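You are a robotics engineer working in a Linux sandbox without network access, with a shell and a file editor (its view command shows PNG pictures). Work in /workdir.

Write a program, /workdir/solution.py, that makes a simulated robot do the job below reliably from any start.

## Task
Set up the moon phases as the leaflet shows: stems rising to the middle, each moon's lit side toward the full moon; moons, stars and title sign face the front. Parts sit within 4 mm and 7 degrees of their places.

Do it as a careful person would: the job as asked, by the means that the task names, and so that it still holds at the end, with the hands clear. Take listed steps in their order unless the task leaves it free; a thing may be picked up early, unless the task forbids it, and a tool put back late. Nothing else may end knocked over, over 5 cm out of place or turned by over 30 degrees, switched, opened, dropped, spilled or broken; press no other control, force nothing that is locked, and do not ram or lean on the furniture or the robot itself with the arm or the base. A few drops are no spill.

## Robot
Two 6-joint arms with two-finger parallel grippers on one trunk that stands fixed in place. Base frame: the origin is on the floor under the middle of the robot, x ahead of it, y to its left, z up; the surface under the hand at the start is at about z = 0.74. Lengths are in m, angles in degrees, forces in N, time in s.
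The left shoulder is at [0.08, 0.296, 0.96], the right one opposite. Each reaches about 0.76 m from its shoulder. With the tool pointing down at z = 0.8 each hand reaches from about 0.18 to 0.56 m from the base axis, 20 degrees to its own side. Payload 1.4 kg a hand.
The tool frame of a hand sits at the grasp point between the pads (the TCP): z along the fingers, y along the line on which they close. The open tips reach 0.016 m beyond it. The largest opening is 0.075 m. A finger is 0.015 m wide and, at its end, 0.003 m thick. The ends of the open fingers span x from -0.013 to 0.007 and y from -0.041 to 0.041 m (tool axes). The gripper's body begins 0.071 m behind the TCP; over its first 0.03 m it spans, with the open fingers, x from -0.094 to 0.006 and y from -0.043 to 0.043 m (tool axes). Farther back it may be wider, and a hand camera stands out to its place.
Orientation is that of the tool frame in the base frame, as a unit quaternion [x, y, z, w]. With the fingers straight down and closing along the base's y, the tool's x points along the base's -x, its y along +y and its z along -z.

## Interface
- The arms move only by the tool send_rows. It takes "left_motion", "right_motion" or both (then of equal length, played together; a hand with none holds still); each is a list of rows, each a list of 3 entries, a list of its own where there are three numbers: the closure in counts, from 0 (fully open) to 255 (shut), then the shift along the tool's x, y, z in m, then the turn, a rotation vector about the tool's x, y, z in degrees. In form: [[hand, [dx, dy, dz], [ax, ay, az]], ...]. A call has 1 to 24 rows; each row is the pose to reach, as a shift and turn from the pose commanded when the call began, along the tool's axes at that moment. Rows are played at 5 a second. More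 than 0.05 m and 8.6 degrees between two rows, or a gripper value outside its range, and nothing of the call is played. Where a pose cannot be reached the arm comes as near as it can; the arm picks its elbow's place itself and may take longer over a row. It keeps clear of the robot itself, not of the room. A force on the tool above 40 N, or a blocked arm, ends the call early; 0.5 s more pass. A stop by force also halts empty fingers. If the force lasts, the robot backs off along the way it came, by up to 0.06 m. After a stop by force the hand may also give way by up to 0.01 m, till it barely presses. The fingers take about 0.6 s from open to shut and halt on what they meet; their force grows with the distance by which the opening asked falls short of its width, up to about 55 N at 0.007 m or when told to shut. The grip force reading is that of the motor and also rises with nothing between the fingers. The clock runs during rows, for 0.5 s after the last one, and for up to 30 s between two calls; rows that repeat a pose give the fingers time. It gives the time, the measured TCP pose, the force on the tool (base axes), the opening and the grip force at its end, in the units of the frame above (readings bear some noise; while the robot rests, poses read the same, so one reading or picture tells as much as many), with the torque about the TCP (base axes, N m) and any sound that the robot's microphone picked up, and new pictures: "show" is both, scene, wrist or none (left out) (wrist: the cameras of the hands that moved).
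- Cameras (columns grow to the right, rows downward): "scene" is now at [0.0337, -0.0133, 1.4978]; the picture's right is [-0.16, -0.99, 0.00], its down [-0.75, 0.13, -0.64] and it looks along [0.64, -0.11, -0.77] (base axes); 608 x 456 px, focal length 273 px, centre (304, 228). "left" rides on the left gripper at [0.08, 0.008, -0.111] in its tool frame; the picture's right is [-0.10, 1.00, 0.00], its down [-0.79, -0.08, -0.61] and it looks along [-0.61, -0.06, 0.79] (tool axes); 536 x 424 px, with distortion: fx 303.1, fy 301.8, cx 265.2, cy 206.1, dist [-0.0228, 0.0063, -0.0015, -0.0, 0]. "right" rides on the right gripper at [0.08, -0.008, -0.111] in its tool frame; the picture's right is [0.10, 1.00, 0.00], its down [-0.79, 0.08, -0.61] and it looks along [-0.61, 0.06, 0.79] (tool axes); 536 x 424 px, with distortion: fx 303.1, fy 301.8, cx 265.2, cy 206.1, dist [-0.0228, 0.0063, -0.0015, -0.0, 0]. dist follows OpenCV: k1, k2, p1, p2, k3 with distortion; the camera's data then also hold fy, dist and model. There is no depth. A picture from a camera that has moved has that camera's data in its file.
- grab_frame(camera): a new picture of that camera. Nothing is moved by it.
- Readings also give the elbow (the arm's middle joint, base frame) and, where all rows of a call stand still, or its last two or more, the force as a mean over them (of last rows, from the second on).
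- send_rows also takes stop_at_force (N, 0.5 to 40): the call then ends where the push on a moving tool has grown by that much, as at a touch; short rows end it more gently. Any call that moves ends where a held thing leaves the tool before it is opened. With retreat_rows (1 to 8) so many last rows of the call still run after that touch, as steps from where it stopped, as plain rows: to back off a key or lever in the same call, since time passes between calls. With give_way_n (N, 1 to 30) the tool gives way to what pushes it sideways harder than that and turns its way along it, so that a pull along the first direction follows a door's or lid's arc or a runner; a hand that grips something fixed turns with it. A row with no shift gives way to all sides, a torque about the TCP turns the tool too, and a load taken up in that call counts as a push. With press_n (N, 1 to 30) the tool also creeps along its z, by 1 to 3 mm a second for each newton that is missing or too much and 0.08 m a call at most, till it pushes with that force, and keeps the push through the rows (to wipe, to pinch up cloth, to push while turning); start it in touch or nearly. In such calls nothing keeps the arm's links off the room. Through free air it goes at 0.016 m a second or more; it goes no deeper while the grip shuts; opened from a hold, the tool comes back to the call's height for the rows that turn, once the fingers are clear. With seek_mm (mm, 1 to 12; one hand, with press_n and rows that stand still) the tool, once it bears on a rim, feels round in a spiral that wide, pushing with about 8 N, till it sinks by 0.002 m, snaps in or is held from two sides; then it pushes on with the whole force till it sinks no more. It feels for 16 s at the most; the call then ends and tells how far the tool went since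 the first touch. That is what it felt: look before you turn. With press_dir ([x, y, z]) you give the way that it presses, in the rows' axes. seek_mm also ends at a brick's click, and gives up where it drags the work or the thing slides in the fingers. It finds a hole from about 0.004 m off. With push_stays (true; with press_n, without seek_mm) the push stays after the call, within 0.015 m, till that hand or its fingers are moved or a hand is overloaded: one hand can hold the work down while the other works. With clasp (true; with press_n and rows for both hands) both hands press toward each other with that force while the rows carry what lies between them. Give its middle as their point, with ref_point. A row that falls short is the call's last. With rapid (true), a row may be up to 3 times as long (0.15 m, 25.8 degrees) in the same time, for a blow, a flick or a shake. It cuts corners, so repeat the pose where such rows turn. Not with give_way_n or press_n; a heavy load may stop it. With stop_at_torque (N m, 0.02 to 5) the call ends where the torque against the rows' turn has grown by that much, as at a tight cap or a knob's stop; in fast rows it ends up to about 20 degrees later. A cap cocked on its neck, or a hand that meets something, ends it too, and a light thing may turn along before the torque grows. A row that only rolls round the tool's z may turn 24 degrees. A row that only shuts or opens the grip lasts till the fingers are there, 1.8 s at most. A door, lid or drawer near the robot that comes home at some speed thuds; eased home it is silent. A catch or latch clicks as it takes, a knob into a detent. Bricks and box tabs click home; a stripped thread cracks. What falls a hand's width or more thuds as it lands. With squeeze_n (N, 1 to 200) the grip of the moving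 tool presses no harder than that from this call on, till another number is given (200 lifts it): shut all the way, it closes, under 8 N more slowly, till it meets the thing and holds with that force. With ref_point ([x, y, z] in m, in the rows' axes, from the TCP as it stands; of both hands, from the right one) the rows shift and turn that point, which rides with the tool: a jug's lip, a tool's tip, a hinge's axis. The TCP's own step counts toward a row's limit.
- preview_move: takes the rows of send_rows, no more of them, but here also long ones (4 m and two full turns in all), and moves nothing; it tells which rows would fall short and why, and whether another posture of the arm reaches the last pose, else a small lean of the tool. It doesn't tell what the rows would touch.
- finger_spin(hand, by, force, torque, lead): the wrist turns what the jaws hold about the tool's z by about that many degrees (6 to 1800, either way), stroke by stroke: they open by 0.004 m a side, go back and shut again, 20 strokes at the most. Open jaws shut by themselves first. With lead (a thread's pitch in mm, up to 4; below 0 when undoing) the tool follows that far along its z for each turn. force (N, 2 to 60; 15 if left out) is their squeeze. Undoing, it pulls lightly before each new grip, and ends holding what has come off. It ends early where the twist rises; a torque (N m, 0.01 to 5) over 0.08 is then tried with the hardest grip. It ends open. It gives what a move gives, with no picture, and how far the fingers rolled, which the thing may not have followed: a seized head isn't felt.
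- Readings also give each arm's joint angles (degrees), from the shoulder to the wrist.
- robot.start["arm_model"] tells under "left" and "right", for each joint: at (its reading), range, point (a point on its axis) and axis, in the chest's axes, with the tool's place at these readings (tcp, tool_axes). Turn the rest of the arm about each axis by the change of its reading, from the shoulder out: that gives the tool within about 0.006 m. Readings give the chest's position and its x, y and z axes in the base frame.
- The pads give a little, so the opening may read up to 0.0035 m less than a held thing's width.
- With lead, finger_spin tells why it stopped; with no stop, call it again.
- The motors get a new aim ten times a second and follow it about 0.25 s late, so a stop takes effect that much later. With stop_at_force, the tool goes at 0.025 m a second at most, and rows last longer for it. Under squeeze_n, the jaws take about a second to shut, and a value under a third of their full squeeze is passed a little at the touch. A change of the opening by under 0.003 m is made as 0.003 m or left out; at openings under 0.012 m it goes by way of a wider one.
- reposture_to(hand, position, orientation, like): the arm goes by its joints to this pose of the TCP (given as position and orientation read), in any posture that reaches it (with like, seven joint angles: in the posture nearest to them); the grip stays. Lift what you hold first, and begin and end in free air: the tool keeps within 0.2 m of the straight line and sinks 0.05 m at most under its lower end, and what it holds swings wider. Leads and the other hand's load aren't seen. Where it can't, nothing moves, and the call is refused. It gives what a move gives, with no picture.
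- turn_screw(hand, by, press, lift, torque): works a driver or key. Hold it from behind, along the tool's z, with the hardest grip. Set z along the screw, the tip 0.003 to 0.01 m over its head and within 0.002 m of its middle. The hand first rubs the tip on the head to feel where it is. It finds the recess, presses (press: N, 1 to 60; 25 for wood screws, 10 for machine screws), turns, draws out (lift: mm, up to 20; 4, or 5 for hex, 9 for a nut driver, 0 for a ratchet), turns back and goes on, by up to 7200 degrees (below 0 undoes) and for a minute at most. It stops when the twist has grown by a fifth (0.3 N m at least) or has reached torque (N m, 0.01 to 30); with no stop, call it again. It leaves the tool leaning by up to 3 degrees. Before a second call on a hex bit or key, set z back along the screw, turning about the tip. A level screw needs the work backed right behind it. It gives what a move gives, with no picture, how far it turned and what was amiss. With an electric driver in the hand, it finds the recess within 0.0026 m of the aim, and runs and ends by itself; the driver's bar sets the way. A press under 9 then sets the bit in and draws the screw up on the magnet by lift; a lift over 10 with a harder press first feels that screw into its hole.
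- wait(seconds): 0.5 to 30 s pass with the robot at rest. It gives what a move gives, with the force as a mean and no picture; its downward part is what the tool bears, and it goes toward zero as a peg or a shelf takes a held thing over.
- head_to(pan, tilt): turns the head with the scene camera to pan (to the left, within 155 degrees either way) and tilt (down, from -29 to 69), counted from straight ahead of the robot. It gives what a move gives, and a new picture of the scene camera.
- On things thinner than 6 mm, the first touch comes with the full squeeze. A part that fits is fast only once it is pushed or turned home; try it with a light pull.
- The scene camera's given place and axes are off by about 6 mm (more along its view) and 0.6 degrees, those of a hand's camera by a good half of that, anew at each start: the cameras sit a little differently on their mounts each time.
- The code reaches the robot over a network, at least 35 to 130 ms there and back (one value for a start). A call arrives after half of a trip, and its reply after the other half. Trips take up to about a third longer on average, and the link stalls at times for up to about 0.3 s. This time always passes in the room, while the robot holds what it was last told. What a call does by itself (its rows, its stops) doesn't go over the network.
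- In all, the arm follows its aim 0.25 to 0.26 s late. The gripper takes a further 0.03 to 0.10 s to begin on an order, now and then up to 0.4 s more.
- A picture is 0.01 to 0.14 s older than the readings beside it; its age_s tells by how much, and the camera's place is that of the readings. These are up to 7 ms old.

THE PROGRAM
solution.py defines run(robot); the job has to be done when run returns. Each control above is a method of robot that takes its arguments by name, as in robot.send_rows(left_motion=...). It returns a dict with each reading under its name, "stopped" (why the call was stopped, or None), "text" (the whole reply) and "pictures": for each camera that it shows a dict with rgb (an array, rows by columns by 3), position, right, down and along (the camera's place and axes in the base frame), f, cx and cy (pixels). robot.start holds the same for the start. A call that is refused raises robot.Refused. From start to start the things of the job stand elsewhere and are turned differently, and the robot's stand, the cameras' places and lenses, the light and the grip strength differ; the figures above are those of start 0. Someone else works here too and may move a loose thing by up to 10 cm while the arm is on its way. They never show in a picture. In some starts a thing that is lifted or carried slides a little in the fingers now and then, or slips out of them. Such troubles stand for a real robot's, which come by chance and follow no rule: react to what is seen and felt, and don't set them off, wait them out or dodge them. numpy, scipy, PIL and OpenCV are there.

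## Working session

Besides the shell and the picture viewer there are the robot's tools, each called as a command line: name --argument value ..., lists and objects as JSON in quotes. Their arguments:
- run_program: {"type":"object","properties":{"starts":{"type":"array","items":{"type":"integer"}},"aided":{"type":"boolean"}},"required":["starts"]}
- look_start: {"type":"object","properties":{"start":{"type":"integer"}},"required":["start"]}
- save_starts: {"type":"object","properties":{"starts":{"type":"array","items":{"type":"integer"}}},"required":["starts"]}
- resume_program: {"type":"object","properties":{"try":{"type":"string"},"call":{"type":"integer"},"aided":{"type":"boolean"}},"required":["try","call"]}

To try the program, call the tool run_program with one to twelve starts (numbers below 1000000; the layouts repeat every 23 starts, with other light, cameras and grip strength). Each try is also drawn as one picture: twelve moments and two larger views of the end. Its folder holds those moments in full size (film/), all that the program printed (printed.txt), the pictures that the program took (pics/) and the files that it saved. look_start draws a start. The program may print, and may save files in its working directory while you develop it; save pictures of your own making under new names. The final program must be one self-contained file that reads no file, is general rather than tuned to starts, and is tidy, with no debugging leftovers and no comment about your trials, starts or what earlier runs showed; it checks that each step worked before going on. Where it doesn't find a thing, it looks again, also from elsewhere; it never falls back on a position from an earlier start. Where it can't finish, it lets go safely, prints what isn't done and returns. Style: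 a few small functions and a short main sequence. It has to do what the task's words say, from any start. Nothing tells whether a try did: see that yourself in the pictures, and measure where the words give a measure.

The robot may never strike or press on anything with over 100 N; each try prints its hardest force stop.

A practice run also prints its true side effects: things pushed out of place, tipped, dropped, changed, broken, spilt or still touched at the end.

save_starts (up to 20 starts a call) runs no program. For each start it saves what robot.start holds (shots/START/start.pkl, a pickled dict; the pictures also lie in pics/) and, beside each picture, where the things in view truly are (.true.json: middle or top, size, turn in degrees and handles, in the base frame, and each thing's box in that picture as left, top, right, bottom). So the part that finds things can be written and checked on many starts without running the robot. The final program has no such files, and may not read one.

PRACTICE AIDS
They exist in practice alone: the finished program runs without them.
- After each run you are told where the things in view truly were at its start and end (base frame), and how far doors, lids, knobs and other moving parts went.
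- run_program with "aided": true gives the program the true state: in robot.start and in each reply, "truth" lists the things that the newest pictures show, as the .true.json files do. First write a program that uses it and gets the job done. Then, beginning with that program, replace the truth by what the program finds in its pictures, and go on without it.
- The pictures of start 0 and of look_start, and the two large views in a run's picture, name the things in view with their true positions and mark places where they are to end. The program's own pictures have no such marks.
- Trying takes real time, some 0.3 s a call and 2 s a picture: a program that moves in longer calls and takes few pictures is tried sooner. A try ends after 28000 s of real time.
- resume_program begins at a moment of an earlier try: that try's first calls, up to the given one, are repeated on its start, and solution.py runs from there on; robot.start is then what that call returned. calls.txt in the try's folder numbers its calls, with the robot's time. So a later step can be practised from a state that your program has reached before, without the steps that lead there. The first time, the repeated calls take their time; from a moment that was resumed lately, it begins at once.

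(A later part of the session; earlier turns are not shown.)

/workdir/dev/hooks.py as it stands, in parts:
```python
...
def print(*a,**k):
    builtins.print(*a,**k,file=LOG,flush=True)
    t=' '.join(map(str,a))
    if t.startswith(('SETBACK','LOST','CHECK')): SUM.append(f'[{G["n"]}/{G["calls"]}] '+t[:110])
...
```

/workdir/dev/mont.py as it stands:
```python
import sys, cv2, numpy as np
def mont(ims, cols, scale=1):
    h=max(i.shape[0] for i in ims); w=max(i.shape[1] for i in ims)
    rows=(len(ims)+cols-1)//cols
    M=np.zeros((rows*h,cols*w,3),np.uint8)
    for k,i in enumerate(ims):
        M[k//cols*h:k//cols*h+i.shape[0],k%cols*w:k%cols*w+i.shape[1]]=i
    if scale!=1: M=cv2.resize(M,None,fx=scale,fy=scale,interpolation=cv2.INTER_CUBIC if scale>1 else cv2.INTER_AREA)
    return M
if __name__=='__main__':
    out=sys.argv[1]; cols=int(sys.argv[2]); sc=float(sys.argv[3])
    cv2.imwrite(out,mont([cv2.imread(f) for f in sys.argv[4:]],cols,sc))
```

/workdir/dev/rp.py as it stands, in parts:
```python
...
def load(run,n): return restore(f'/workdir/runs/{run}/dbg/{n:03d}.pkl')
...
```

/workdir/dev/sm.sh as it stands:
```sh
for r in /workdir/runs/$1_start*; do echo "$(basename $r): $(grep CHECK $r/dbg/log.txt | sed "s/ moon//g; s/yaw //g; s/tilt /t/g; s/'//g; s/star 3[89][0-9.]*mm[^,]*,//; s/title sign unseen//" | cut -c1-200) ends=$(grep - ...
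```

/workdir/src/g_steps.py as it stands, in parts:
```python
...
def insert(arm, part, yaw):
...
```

```bash
cd /workdir && bash dev/sm.sh 067
```

```text
067_start237: CHECK [gibbous 1.5mm 1 t4, half 1.4mm 1 t3, half 1.4mm 1 t4, crescent 3.3mm -1 t4, crescent 1.6mm 1 t3, title sign 1.0mm 0 t7] ends=1 parts=20 minq= q 0.54
067_start242: CHECK [half 1.5mm 0 t4, half 2.1mm 0 t4, crescent 2.0mm 0 t4, crescent 2.3mm 1 t3,  ] ends=1 parts=17 minq= q 0.53
067_start243: CHECK [half 1.7mm -1 t4, half 1.4mm 0 t3, crescent 2.0mm -1 t3, crescent 3.2mm 0 t5, title sign 1.3mm 0 t7] ends=2 parts=18 minq= q 0.53
067_start245: CHECK [half 1.8mm 0 t4, half 1.3mm 0 t3, crescent 1.9mm 0 t3, crescent 2.3mm 1 t4] ends=1 parts=32 minq= q 0.00
067_start246: CHECK [half 3.4mm -1 t4, half 1.4mm 1 t3, crescent 1.5mm 1 t3, title sign 155.1mm 15 t90] ends=0 parts=39 minq= q 0.43
067_start247: CHECK [gibbous 1.4mm 0 t3, half 3.0mm 5 t5, half 2.0mm 1 t4, crescent 3.6mm -1 t5, crescent 2.0mm 3 t4, title sign 1.4mm 0 t7] ends=1 parts=19 minq= q 0.50
```

```bash
cd /workdir && for r in runs/065_start* runs/067_start*; do echo "$(basename $r) $(sed -n '/PART.*title sign/,$p' $r/dbg/log.txt | grep -E '^title sign| ends | stands |final title|TRUE title' | tail -6 | sed 's/  */ /g; s/^ \[[0-9]*\] //; s/title sign//' | cut -c1-62 | tr '\n' '|')"; done
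```

```text
065_start231  right 0.004 tilt 0 [-0.02 -0. 0.03] 0 0.8749381048209344| ends [-49.78 0.93 3.69 50.22 0.7 3.45]|r stands [-0. -0. 0.9 -0.2 0. -0.3]|l final  [ 0.6 -0.1 -0.3 -2.8 -0. -0. ]|
065_start232  right 0.004 tilt 0 [-0.02 -0. 0.03] 0 0.8525898352307708| ends [-50.85 0.5 4.77 49.15 0.65 4.19]|r stands [ 0.1 0.2 -0.3 -1.8 0. -0.1]|l final  [ 0.2 0.1 -1. -3.6 -0. -0.1]|
065_start234  TRUE  [-0.5 0.7 -0.2] tilt 11 vs 12.3| ends [-50.27 1.09 3.35 49.73 0.5 3.65]|r stands [-0.3 0.1 -0.7 -3. 0. -0.5]|l final  [-0.5 0.1 -1.7 -4.4 -0. -0.1]|l stands [ 0.2 -0.2 -0.4 -0.3 0.4 -0.8]|l final  [-0.5 -0. -1.2 -4. -0.1 -0. ]|
065_start236  left 0.004 tilt 0 [0.02 0. 0.03] 0 0.9512786765643619| TRUE  [ 0.1 -0.3 -0.7] tilt 10 vs 9.8| ends [-49.28 0.52 5.05 50.7 0.92 3.17]|l stands [ 0.4 -0.1 -0.9 -0.9 0. 0.3]|l final  [ 0.5 -0.1 -1.1 -3.6 0.1 0.1]|
065_start238  right 0.004 tilt 10 [ 0.02 -0. 0.03] 0 0.7386533630564215| ends [-47.92 1.22 2.94 52.06 0.48 4.77]|r stands [-0. 0.1 0. -2.2 -0. -0.4]|l final  [ 0.7 0.1 -0.9 -3.6 -0. -0.1]|
065_start240  left 0.004 tilt 10 [-0.02 0. 0.03] 0 0.8497977358467742| TRUE  [-0.3 -0.5 0.4] tilt 11 vs 10.4| ends [-49.6 0.54 5.18 50.4 0.85 4.18]|l stands [ 0.2 -0.2 -2.1 -4.2 0. -0. ]|l final  [ 0.3 -0.2 -1.8 -4.6 0. 0. ]|
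067_start237  right 0.004 tilt 0 [-0.02 -0. 0.03] 0 0.852901998530762| ends [-50.12 1.15 3.25 49.88 0.75 3.45]|r stands [-1.1 0. 0.7 0.2 0.1 -0.4]|l final  [ 0.1 0.1 -0.8 -3.3 0. -0.1]|
067_start242  left 0.004 tilt 10 [-0.02 0. 0.03] 0 0.8645812335330265| TRUE  [-0. 0.4 0.2] tilt 10 vs 10.0| ends [-50.33 0.54 4.5 49.67 0.72 3.37]|l stands [-0.5 -0.2 -0.2 -0.9 0. 0.1]|l final  [-0.4 -0.3 -0.7 -1.5 0. -0. ]|
067_start243  ends [-48.87 0.7 3.36 51.04 -0.18 7.44]| ends [-48.15 0.77 2.7 51.83 0.42 4.91]|r stands [ 0.1 -0. -1.1 -2.1 -0.1 0.1]|l final  [ 0.2 0. -1.1 -3.4 -0.1 0. ]|l stands [ 1. -0.2 0.2 -0.7 0. 1.4]|l final  [ 0.2 0. -1.3 -3.7 -0.1 -0. ]|
067_start245  ends [-51.37 1.23 3.98 48.62 0.56 4.5 ]|r stands [-0.8 0.2 -0.8 0. -0.1 -0.2]|l final  [-0.7 0.3 -1.1 -0.3 -0. -0.1]|r stands [ 0.2 0.8 -0.6 1.2 -0.1 0.6]|r stands [ 0.2 0.6 -0.1 0.9 0.1 -0.8]|l final  [-0.6 0.6 -1.3 0.1 -0. 0. ]|
067_start246  TRUE  [421. 85. 742.] 90| TRUE  [421. 85. 742.] 90| TRUE  [421. 85. 742.] 90| TRUE  [421. 85. 742.] 90| TRUE  [421. 85. 742.] 90| TRUE  [421. 85. 742.] 90|
067_start247 r stands [-1.1 -0.9 0.2 0.2 0.1 21.4]|r stands [ 0.1 0.4 0.2 0.5 -0. 0.1]|l final  [ 0.6 -0.1 -0.2 -2.4 0. 0. ]|r stands [ 1. -0.6 -0.1 -0.8 -0.6 9.7]|r stands [-0.2 -0.2 0.1 -1.6 0.1 0.2]|l final  [ 0.7 -0.3 -0.4 -3.2 0. 0. ]|
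```

```bash
cd /workdir && grep -o "title sign [0-9.]*mm yaw [-0-9]* tilt [0-9]*" runs/0*/dbg/log.txt | sed 's/runs.//; s/.dbg.log.txt//'; python - <<'E'
import json,glob
for f in sorted(glob.glob('/workdir/shots/*/pics/000_scene.true.json'))[:8]:
    T=json.load(open(f)); T=T if isinstance(T,list) else T['things']
    print([{k:v for k,v in t.items() if k!='box'} for t in T if 'sign' in t['name']])
E
grep -h "TRUE title" runs/0[3-6]*/dbg/log.txt | awk '{print $(NF-2)}' | sort -n | uniq -c | tr '\n' ';'
```

```text
047_start207:title sign 1.3mm yaw 0 tilt 7
048_start19:title sign 68.5mm yaw 4 tilt 90
048_start26:title sign 1.5mm yaw 0 tilt 7
054_start19:title sign 50.3mm yaw 0 tilt 90
056_start19:title sign 1.0mm yaw 0 tilt 7
057_start19:title sign 1.4mm yaw 0 tilt 7
059_start21:title sign 1.1mm yaw 0 tilt 6
067_start237:title sign 1.0mm yaw 0 tilt 7
067_start243:title sign 1.3mm yaw 0 tilt 7
067_start246:title sign 155.1mm yaw 15 tilt 90
067_start247:title sign 1.4mm yaw 0 tilt 7
[]
[]
[]
[]
[]
[]
[]
[]
      1 -124.;      1 -120.;      3 -115.;      1 -112.;      1 -77.;      1 -39.;      3 10;      9 11;      7 12;      1 13;      1 48.;     47 85.;      6 90.;      2 92.;
```

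```bash
cd /workdir && grep -n "final title" runs/067_start237/dbg/log.txt; ls runs/067_start237/pics | tail -14 | tr '\n' ' '; python - <<'E'
import cv2,glob,sys
sys.path.insert(0,'dev')
from mont import mont
d='runs/067_start237/'
s=sorted(glob.glob(d+'pics/*t.png'),key=lambda f:int(f.split('/')[-1].split('_')[0]))[-7:]
ims=[cv2.rotate(cv2.imread(f),cv2.ROTATE_180) for f in s[:4]+s[-1:]]
cv2.imwrite('v/a.png',mont(ims[:4]+ims[4:],3,0.9))
E
```

```text
975:  [356] l final title sign [ 0.1  0.1 -0.8 -3.3  0.  -0.1]
980_right.json 980_right.png 985_left.json 985_left.png 987_left.json 987_left.png 989_left.json 989_left.png 991_left.json 991_left.png 993_left.json 993_left.png 997_left.json 997_left.png 
```

View /workdir/v/a.png

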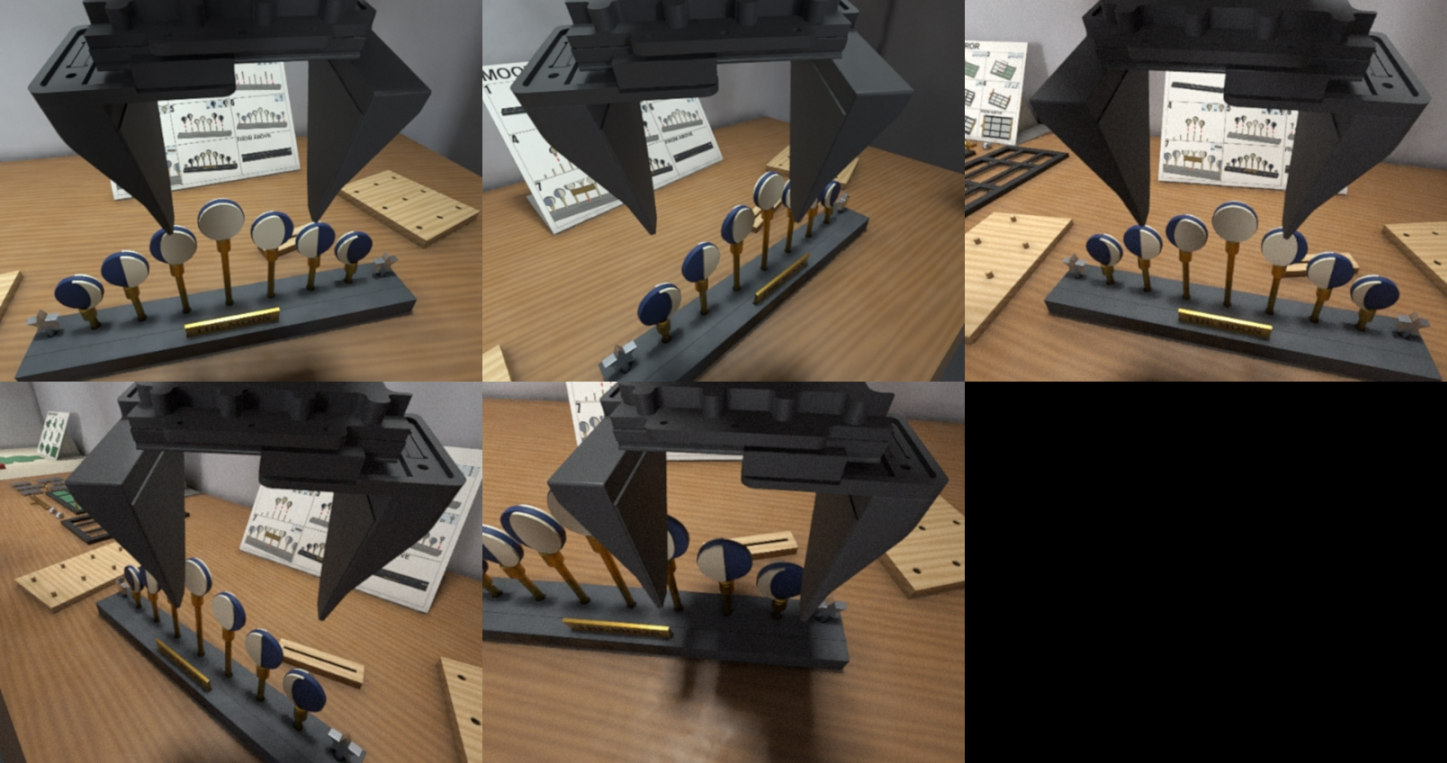

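```bash
cd /workdir && ls src dev && wc -l src/*.py && ls runs 2>/dev/null | tail -20; ls
```

```text
dev:
__pycache__
b1.py
b2.py
b3.py
base.py
build.py
data.py
dry.py
dryall.sh
dv.py
ed.py
final_v1.py
final_v2.py
fing.py
hooks.py
k2.py
kin.py
lg.sh
lib.py
mont.py
res.sh
rh.py
rp.py
sm.sh
sol_drops.py
sol_resume_moons.py
sol_sign.py
sol_sign2.py
sol_whole.py
t1.py
t10.py
t11.py
t12.py
t13.py
t14.py
t15.py
t16.py
t17.py
t18.py
t19.py
t2.py
t20.py
t21.py
t22.py
t23.py
t24.py
t25.py
t26.py
t27.py
t3.py
t4.py
t5.py
t6.py
t7.py
t8.py
t9.py
top.py
truth.py
vis.py
vw.py

src:
a_geom.py
b_vision.py
c_things.py
d_survey.py
d_tmoons.py
e_arm.py
f_plan.py
f_route.py
g_steps.py
h_loose.py
i_job.py
   208 src/a_geom.py
   262 src/b_vision.py
   224 src/c_things.py
    95 src/d_survey.py
    94 src/d_tmoons.py
   269 src/e_arm.py
   101 src/f_plan.py
    73 src/f_route.py
   360 src/g_steps.py
   332 src/h_loose.py
   207 src/i_job.py
  2225 total
059_start22
059_start3
060_start12
061_start12
062_start12
063_start12
064_start22
065_start231
065_start232
065_start234
065_start236
065_start238
065_start240
066_start238
067_start237
067_start242
067_start243
067_start245
067_start246
067_start247
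dbg
dev
pics
runs
shots
solution.py
src
start0
v
```

```bash
cd /workdir && cat src/g_steps.py
```

```text
# ---------------------------------------------------------------- taking and setting parts

def disturbed(part):
    """Poses that a part in its seat may have after a knock: turned, or tipped together with its stem."""
    poses = [part.pose @ turn("z", yaw) for yaw in range(-80, 90, 20) if part.period and not part.lean]
    if part.stem and part.on is part.stem.on:
        foot = part.on.pose @ upright(*put(part.place, [0, 0, -0.03]), yaw_of(part.local))
        poses += [foot @ turn("z", a) @ turn("x", 4) @ turn("z", -a) @ shift(z=0.03) for a in range(0, 360, 60)]
    return poses


def measure_standing(arm, part, views, loosely=False):
    """Refines the pose of a part that stands on a board, unless it is hidden; loosely, if it may not sit right."""
    board = part.on
    model = arm.view_of(part, part.pose, max(0.0, board.size[2] - part.local[2, 3] + 0.002))
    if sum(len(model(view.eye(part.pose))) for view in views) >= 14:
        play = np.array(part.play) * ([1.5, 1.5, 6, 1.5, 1.5, 1] if loosely else 1)
        seen, quality = fit(views, model, part.pose, play, (7, 5, 3, 2, 2)[not loosely:])
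        if len(views) > 1 and loosely and quality < 0.8:
            seen, quality = max([(seen, quality)] + [fit(views, model, T, play, (5, 3, 2, 2)) for T in disturbed(part)],
                                key=lambda found: found[1] + 0.06 * (found[0] is seen))
        if quality < (0.4 if loosely or part.stem else 0.27):
            raise Missing(part)
        part.local = inv(board.pose) @ seen


def look_at(arm, thing):
    view = arm.locate(thing.on or thing)
    if thing.on:
        measure_standing(arm, thing, [view])


def by_brass(shot, tone):
    """The picture with only those edges counting that lie next to brass or its glare."""
    return shot.changed(likely=cv2.dilate(colour_maps(shot, tone)[..., 1] + (shot.rgb[..., 1] > 228) * shot.free, np.ones((3, 3))))


def fit_held(arm, own, side, low):
    """The poses of a hand and of its load that fit this hand's picture and the other's, and the tallies of the fit."""
    part, stand, pads = arm.held, arm.kit.stand, arm.pose @ shift(z=0.006)
    to_part, to_stand, model = inv(pads) @ part.pose, inv(pads) @ stand.pose, arm.view_of(part, pads, low)
    terms = [(side, model, lambda x: pads @ nudge(x[:6]) @ nudge(x[6:])),
             (own, model, lambda x: pads @ nudge(x[6:])),
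             (arm.past_hands(own.changed(likely=np.ones_like(own.likely))), arm.kit.model(stand),
              lambda x: pads @ inv(nudge(x[:6])) @ to_stand)]
    x, tally = adjust(terms, [0.006, 0.006, 0.006, 1.5, 1.5, 1.5, 0.0015, 0.0007, 0.0015, 1, 2, 1], np.zeros(12))
    return pads @ nudge(x[:6]) @ shift(z=-0.006), shift(z=0.006) @ nudge(x[6:]) @ to_part, tally


def likeliest_slip(arm, views):
    """The pose in the hand that fits the pictures best, of all that a part gets by sliding and turning between the pads."""
    part, pads = arm.held, shift(z=0.006)
    slips = lattice(span(-0.012, 0.012, 0.0015), span(-0.033, 0.015, 0.0015), span(-45, 45, 2.5))
    along, model = part.local[:3, 2], arm.view_of(part, arm.pose)
    across = np.cross([0, 1, 0], along)
    moves = [pads @ turn("y", angle) @ shift(*a * across + b * along - pads[:3, 3]) for a, b, angle in slips]
    gripped = cdist((inv(moves @ part.local) @ pads)[:, :3, 3], part.points).min(1) < 0.009
    total = sum(votes(shot.past(arm.kit.but(part, part.stem)), model(shot.eye(arm.pose)), arm.pose @ moves) for shot in views)
    return moves[((total - abs(slips) @ [200, 150, 0.2]) * gripped).argmax()] @ part.local


def measure_held(arm, views, low=0.0, carried=False):
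    """Refines the poses of a hand and of its load by the pictures of both hands; tells whether the other one sees the load."""
    part = arm.held
    pair = [by_brass(shot, board_tone(shot, arm.kit.stand)) for shot in views] if isinstance(part, Stem) else views
    fits = [fit_held(arm, *pair, low)]
    if carried or share(fits[0][2][0]) < 0.6 and not low:
        part.local = likeliest_slip(arm, pair)
        fits.append(fit_held(arm, *pair, low))
    print("      merits", [(f[2][:2].ravel().round(), (f[2][:2] @ [1, -0.55]).sum().round()) for f in fits], between(fits[0][1], fits[-1][1])[:3] * 1000)
    true_pose, part.local, tally = fits[np.argmax([(f[2][:2] @ [1, -0.55]).sum() - 14 * k for k, f in enumerate(fits)])]
    arm.log(f"hand {share(tally).round(2)} {tally[0, 1]}", between(arm.pose, true_pose))
    arm.learn(true_pose)
    views[0].camera = arm.pose @ arm.mount
    return tally[0, 0] > 0.45 * tally[0, 1] - 3


def both_views(arm):
    return [each.locate(arm.kit.stand) for each in (arm, arm.other)]


def look_from(arm, spot, heading, tilt, distance=0.28, shunned=None):
    """Brings the hand's camera to see a spot from near a heading and tilt, and not along the shunned heading."""
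    cloud, options = near(arm.obstacles(), shift(*spot), 0.6), []
    for yaw, lean in itertools.product(range(-80, 81, 10), range(-10, 51, 10)):
        R = hand(heading + yaw, lean)
        for extra, aside in itertools.product((0, 0.04, 0.08, 0.12), (-0.3, 0, 0.3)):
            T = shift(*spot - put(R @ arm.mount, (distance + extra) * np.array([aside, -0.22, 0.975]))) @ R
            sight = np.degrees(np.arctan2(*(spot - (T @ arm.mount)[:3, 3])[1::-1]))
            along = 0 if shunned is None else max(0, 1 - abs(wrap(sight - shunned, 180)) / 25)
            options.append((-(wrap(sight - heading) / 60) ** 2 / 2 - abs(lean - tilt) / 200 - 2 * extra - abs(aside) / 2 - along, T))
    easy, best = arm.ease(np.array([T for _, T in options])), []
    for score, T in sorted([(s + min(e / 12, 1), T) for (s, T), e in zip(options, easy) if e > 4], key=lambda o: -o[0]):
        if len(best) < 6 or score > best[-1][0]:
            score -= 4 * max(0, 1 - arm.room(T, OPEN, cloud) / 0.03) + blindness(arm, T, spot, cloud)
            best = sorted(best + [(score, T)], key=lambda b: -b[0])[:6]
    arm.travel(*[T for _, T in best], gap=OPEN)


def bearing(arm, spot):
    return np.degrees(np.arctan2(spot[1] - 0.3 * arm.side, spot[0] - 0.06))


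def watch(arm, spot, aside=0):
    """Brings this hand's camera to see a spot at about a right angle to the other hand's view."""
    sight = spot - (arm.other.pose @ arm.other.mount)[:3, 3]
    across = np.degrees(np.arctan2(sight[1], sight[0])) + 90
    own = bearing(arm, spot)
    look_from(arm, spot, own + 0.8 * wrap(across - own, 180) + aside, 25, 0.22, yaw_of(arm.kit.stand.pose))


def standoff(arm, T, gap, least=0.04):
    """The nearest pose behind T that has room for the errors of a long move."""
    cloud = arm.kit.cloud()
    poses = [T @ shift(z=-back) for back in span(least, 0.1, 0.01)]
    poses = [P for P in poses if arm.ease(P) > 0] or poses[:1]
    return max(poses, key=lambda P: min(clearance(P, gap, cloud), 0.018))


def shut_on(arm, part, width, gap):
    arm.fingers(0)
    print("   opening", arm.opening)
    if not max(width - 0.0065, 0.001) < arm.opening < width + 0.004:
        arm.fingers(gap)
        raise Missing(part)
    arm.rest_here()


def grasp(arm, part, grip, width):
    """Brings the fingers round a standing part by sight, shuts them and checks that it is between them."""
    cloud, part.tried = arm.kit.cloud(part, part.stem), [(arm, grip)]
    gap = width + SPARE * (2 if clearance(part.pose @ grip, width + 2 * SPARE, cloud) > 0.003 else 1.25)
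    arm.other.park()
    arm.travel(standoff(arm, part.pose @ grip, gap), gap=gap)
    look_at(arm, part)
    arm.glide(part.pose @ grip @ shift(z=-0.04), part.pose @ grip @ shift(z=-0.025))
    for _ in range(4):
        arm.rest_here()
        look_at(arm, part)
        miss = between(arm.pose, part.pose @ grip)
        arm.log("grasp", miss)
        if abs(miss[1]) < 0.001 and norm(miss[:3]) < 0.003:
            break
        if norm(miss[:3]) < 0.01:
            arm.settle(part.pose @ grip, [0, 0, 0], 0.001)
        else:
            arm.glide(part.pose @ grip)
    if norm(between(arm.pose, part.pose @ grip)[:3]) > 0.008:
        raise Setback(f"the {arm.name} hand does not get to the {part.name}")
    shut_on(arm, part, width, gap)
    look_at(arm, part)
    offset = between(arm.pose, part.pose @ grip)
    arm.log("in hand", offset)
    part.on, part.local = arm, nudge(offset * [1, 0, 1, 0, 1, 0]) @ inv(grip)


def release(arm, part, width, watched=False):
    """Lets go of a part that sits in the stand, draws back and looks how it stands."""
    stand = arm.kit.stand
    local = inv(stand.pose) @ part.pose
    part.on, part.local = stand, upright(*part.place[:3, 3], yaw_of(local))
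    if part.lean:
        arm.relax()
    arm.fingers(width + SPARE)
    arm.glide(arm.pose @ shift(z=-0.025), standoff(arm, arm.pose, arm.gap))
    measure_standing(arm, part, both_views(arm) if watched else [arm.locate(stand)], loosely=True)
    arm.log("stands", between(part.place, part.local))


def right_up(arm, part):
    """A moon that is heavier on its lit side sags that way, so it is levered a little to its dark side."""
    if part.stem:
        seat, weight = upright(*put(arm.kit.stand.pose @ part.place, [0, 0, -0.004]), yaw_of(part.pose)), min(1 + part.terminator, 1)
        for out, lean in weight * np.array([(0.0035, 6), (0.001, 3)]):
            ways = [seat @ way @ inv(part.local) for way in (shift(-out) @ turn("y", -lean), shift(-out - lean / 2500))]
            arm.glide(max(ways, key=lambda T: min(arm.ease(T), 3)), step=0.002)


def entrance(kit, part, yaw):
    """The pose of a part that is about to enter its hole, or to slip over its stem."""
    T = kit.stand.pose @ part.place @ upright(0, 0, part.depth, yaw) @ turn("x", part.lean)
    if part.stem:
        T[:3, 3] = put(part.stem.pose, [0, 0, part.stem.length])
    return T


def align(arm, part, yaw, offset):
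    """Brings the held part to a pose given from its entrance, by the sight of both hands; tells whether they see it."""
    for attempt in range(5):
        views = both_views(arm)
        if not measure_held(arm, views, carried=attempt == 0):
            print("SETBACK (unseen in align)")
            return False
        if part.stem:
            measure_standing(arm, part.stem, views)
        goal = entrance(arm.kit, part, yaw) @ offset
        miss = between(goal, part.pose)
        arm.log("align", miss)
        if attempt and norm(miss[:2]) < 0.0009 and abs(miss[2]) < 0.0025 and norm(miss[3:]) < np.radians(1.5):
            break
        arm.settle(goal @ inv(part.local), part.local[:3, 3])
    return True


def sink(arm, part, mouth):
    """Lowers the held part in small steps, pushing only lightly; tells whether it went in."""
    lead = 0.0
    while True:
        sunk = mouth[2, 3] - part.pose[2, 3]
        arm.log(f"sink {lead:.4f}", between(mouth, part.pose))
        if sunk > part.depth - 0.002 or lead > (0.012 if sunk > 0.002 else 0.0065):
            return sunk > 0.6 * part.depth
        step = 0.004 if sunk > 0.002 else 0.0025
        drift = (mouth - part.pose)[:2, 3]
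        if norm(drift) > 0.006:
            return False
        arm.play([shift(*drift * k / 4, -step * k / 2) @ arm.aim for k in (1, 2)])
        lead += step - (mouth[2, 3] - part.pose[2, 3] - sunk)


def plug_in(arm, part, yaw, attempt):
    """One try at getting a pin into its hole or a socket over its stem."""
    aside = shift(*0.001 * np.array([(0, 0), (0, 0), (0, 0), (1, 0), (-1, 0), (0, 1), (0, -1)][attempt]))
    if not (align(arm, part, yaw, aside @ shift(z=0.003)) and sink(arm, part, entrance(arm.kit, part, yaw) @ aside)):
        return False
    seen = measure_held(arm, both_views(arm), 0 if part.stem else part.depth + 0.002)
    miss = between(entrance(arm.kit, part, yaw), part.pose)
    arm.log("seated", miss)
    return seen and norm(miss[:2]) < 0.0045 and miss[2] < -0.5 * part.depth


def slot_in(arm, sign, yaw, attempt):
    """One try at the slot: the end farther from the grip dips in first, then strokes along the slot work the rest in."""
    far = 1 if inv(sign.local)[0, 3] < 0 else -1

    def at(x, y, z, pitch):
        return turn("x", -sign.lean) @ shift(far * x / 1000, y / 1000, z / 1000) @ turn("y", far * pitch) @ turn("x", sign.lean)

    def stroke(*goal):
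        mouth = entrance(arm.kit, sign, yaw)
        arm.glide(mouth @ at(*goal) @ inv(sign.local), step=0.003)
        arm.log("slot", between(mouth @ turn("x", -sign.lean), sign.pose))
        return 1000 * between(mouth @ turn("x", -sign.lean), sign.pose)[1:3]
    behind = (1, 0, 2)[attempt % 3]
    if not align(arm, sign, yaw, at(-1, behind, 5, 1)):
        return False
    stroke(-1, behind, -3, 1)
    stroke(16, 0, -3, 1)
    for along, pull in ((10, 6), (-12, 9), (12, 12), (-12, 15), (12, 18)):
        behind, height = stroke(along, -pull, -5, 0)
        if height < -1.5 or behind < -3:
            break
    for along, down in ((-14, 6), (14, 7), (0, 13)):
        stroke(along, -1 - pull / 2, -down, 0)
    seen = measure_held(arm, both_views(arm), 0.005)
    ends = put(inv(arm.kit.stand.pose @ sign.place) @ sign.pose, [(-0.05, 0, 0), (0.05, 0, 0)])
    print("   ends", ends.ravel() * 1000)
    return seen and abs(ends[:, 1]).max() < 0.003 and ends[:, 2].max() < sign.depth - 0.002


def insert(arm, part, yaw):
    mouth = entrance(arm.kit, part, yaw)
    arm.travel(mouth @ shift(z=0.02) @ inv(part.local))
    arm.locate(arm.kit.stand)
    for attempt in range(7):
        if attempt % 2 == 0:
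            watch(arm.other, put(mouth, [0, 0, 0.005]), (0, -35, 35, 0)[attempt // 2])
        if (slot_in if part.lean else plug_in)(arm, part, yaw, attempt):
            return
        arm.draw_up(mouth[2, 3] + 0.012 - part.pose[2, 3])
    raise Setback(f"the {part.name} does not go in")


def pick(arms, part):
    arm, grip, width, yaw = plan_transfer(arms, part)
    print(part.name, arm.name, width, "tilt", round(lean_of(grip @ turn("y", 180))), grip[:3, 3], yaw, arms[0].merit)
    part.local = part.local @ turn("z", yaw)
    grasp(arm, part, grip, width)
    arm.glide(shift(z=0.035) @ arm.pose, step=0.006)


def place(arm, part):
    kit, width = arm.kit, arm.opening
    yaw = place_options(arm, part, inv(part.local), width, near(kit.cloud(part, part.stem), kit.stand.pose @ part.place))[1]
    print("   place", yaw)
    insert(arm, part, yaw)
    right_up(arm, part)
    release(arm, part, width, watched=True)


def off_front(part):
    return wrap(yaw_of(part.place) - yaw_of(part.local), part.period) if part.period else 0


def off_place(part):
    return norm(put(part.local - part.place, [0, 0, part.middle])[:2])


def straight(part):
    return abs(off_front(part)) < 3.5 and (part.stem is None or off_place(part) < 0.0033)


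def turn_held(arm, part, swing, end):
    """Turns a gripped part in its seat by about the swing, till its yaw is the end."""
    stand = arm.kit.stand
    seat = put(stand.pose @ part.place, [0, 0, -0.003])
    for _ in range(3):
        now = yaw_of(part.pose)
        swing += wrap(end - now - swing, part.period)
        arm.log(f"swing {swing:.1f}", between(stand.pose @ part.place, part.pose))
        if abs(swing) < 1:
            return
        arm.glide(*[upright(*seat, now + a) @ inv(part.local) for a in span(0, swing, 8)[1:]])
        arm.lag[[0, 4, 5]] = (joints(arm.side, arm.read) - joints(arm.side, arm.aim))[[0, 4, 5]]
        arm.locate(stand)
        swing = 0


def twist(arms, part):
    """Turns a part in its seat, in as many strokes as it takes, till it faces the front and stands upright."""
    for _ in range(6):
        if straight(part):
            return
        angle = off_front(part)
        arm, grip, width, swing = plan_twist(arms, part, angle)
        print(" twist", part.name, arm.name, width, "tilt", round(lean_of(grip @ turn("y", 180))), grip[:3, 3], angle, swing, arms[0].merit)
        end = yaw_of(part.pose) + swing
        grasp(arm, part, grip, width)
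        try:
            turn_held(arm, part, swing, end)
            right_up(arm, part)
        finally:
            release(arm, part, width)
    raise Setback(f"the {part.name} does not turn to the front")


def slide(arm, grip, route):
    """Slides the stand along a route with part of its weight taken up, leading it by as much as it trails."""
    stand, lead = arm.kit.stand, np.zeros(3)

    def short_of(T):
        return np.r_[(T - stand.pose)[:2, 3], wrap(yaw_of(T) - yaw_of(stand.pose))]
    grasp(arm, stand, grip, stand.size[1])
    try:
        for T in route[:-1:2] + route[-1:] * 4:
            if T is route[-1] and (abs(short_of(T)) < [0.005, 0.005, 2]).all():
                break
            x, y, yaw = np.clip(lead + 0.5 * short_of(T), [-0.045, -0.045, -10], [0.045, 0.045, 10])
            arm.glide(shift(x, y, 0.031) @ T @ turn("z", yaw) @ inv(stand.local))
            print("   slide", short_of(T) * [1000, 1000, 1], lead * [1000, 1000, 1])
            lead = np.clip(lead + 0.6 * short_of(T), [-0.035, -0.035, -8], [0.035, 0.035, 8])
            if (abs(short_of(T)) > [0.04, 0.04, 15]).any():
                raise Setback("the stand does not follow")
    finally:
        stand.on, stand.local = None, level(stand.pose)
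        arm.relax()
        arm.fingers(OPEN)
        arm.glide(arm.pose @ shift(z=-0.05))
```

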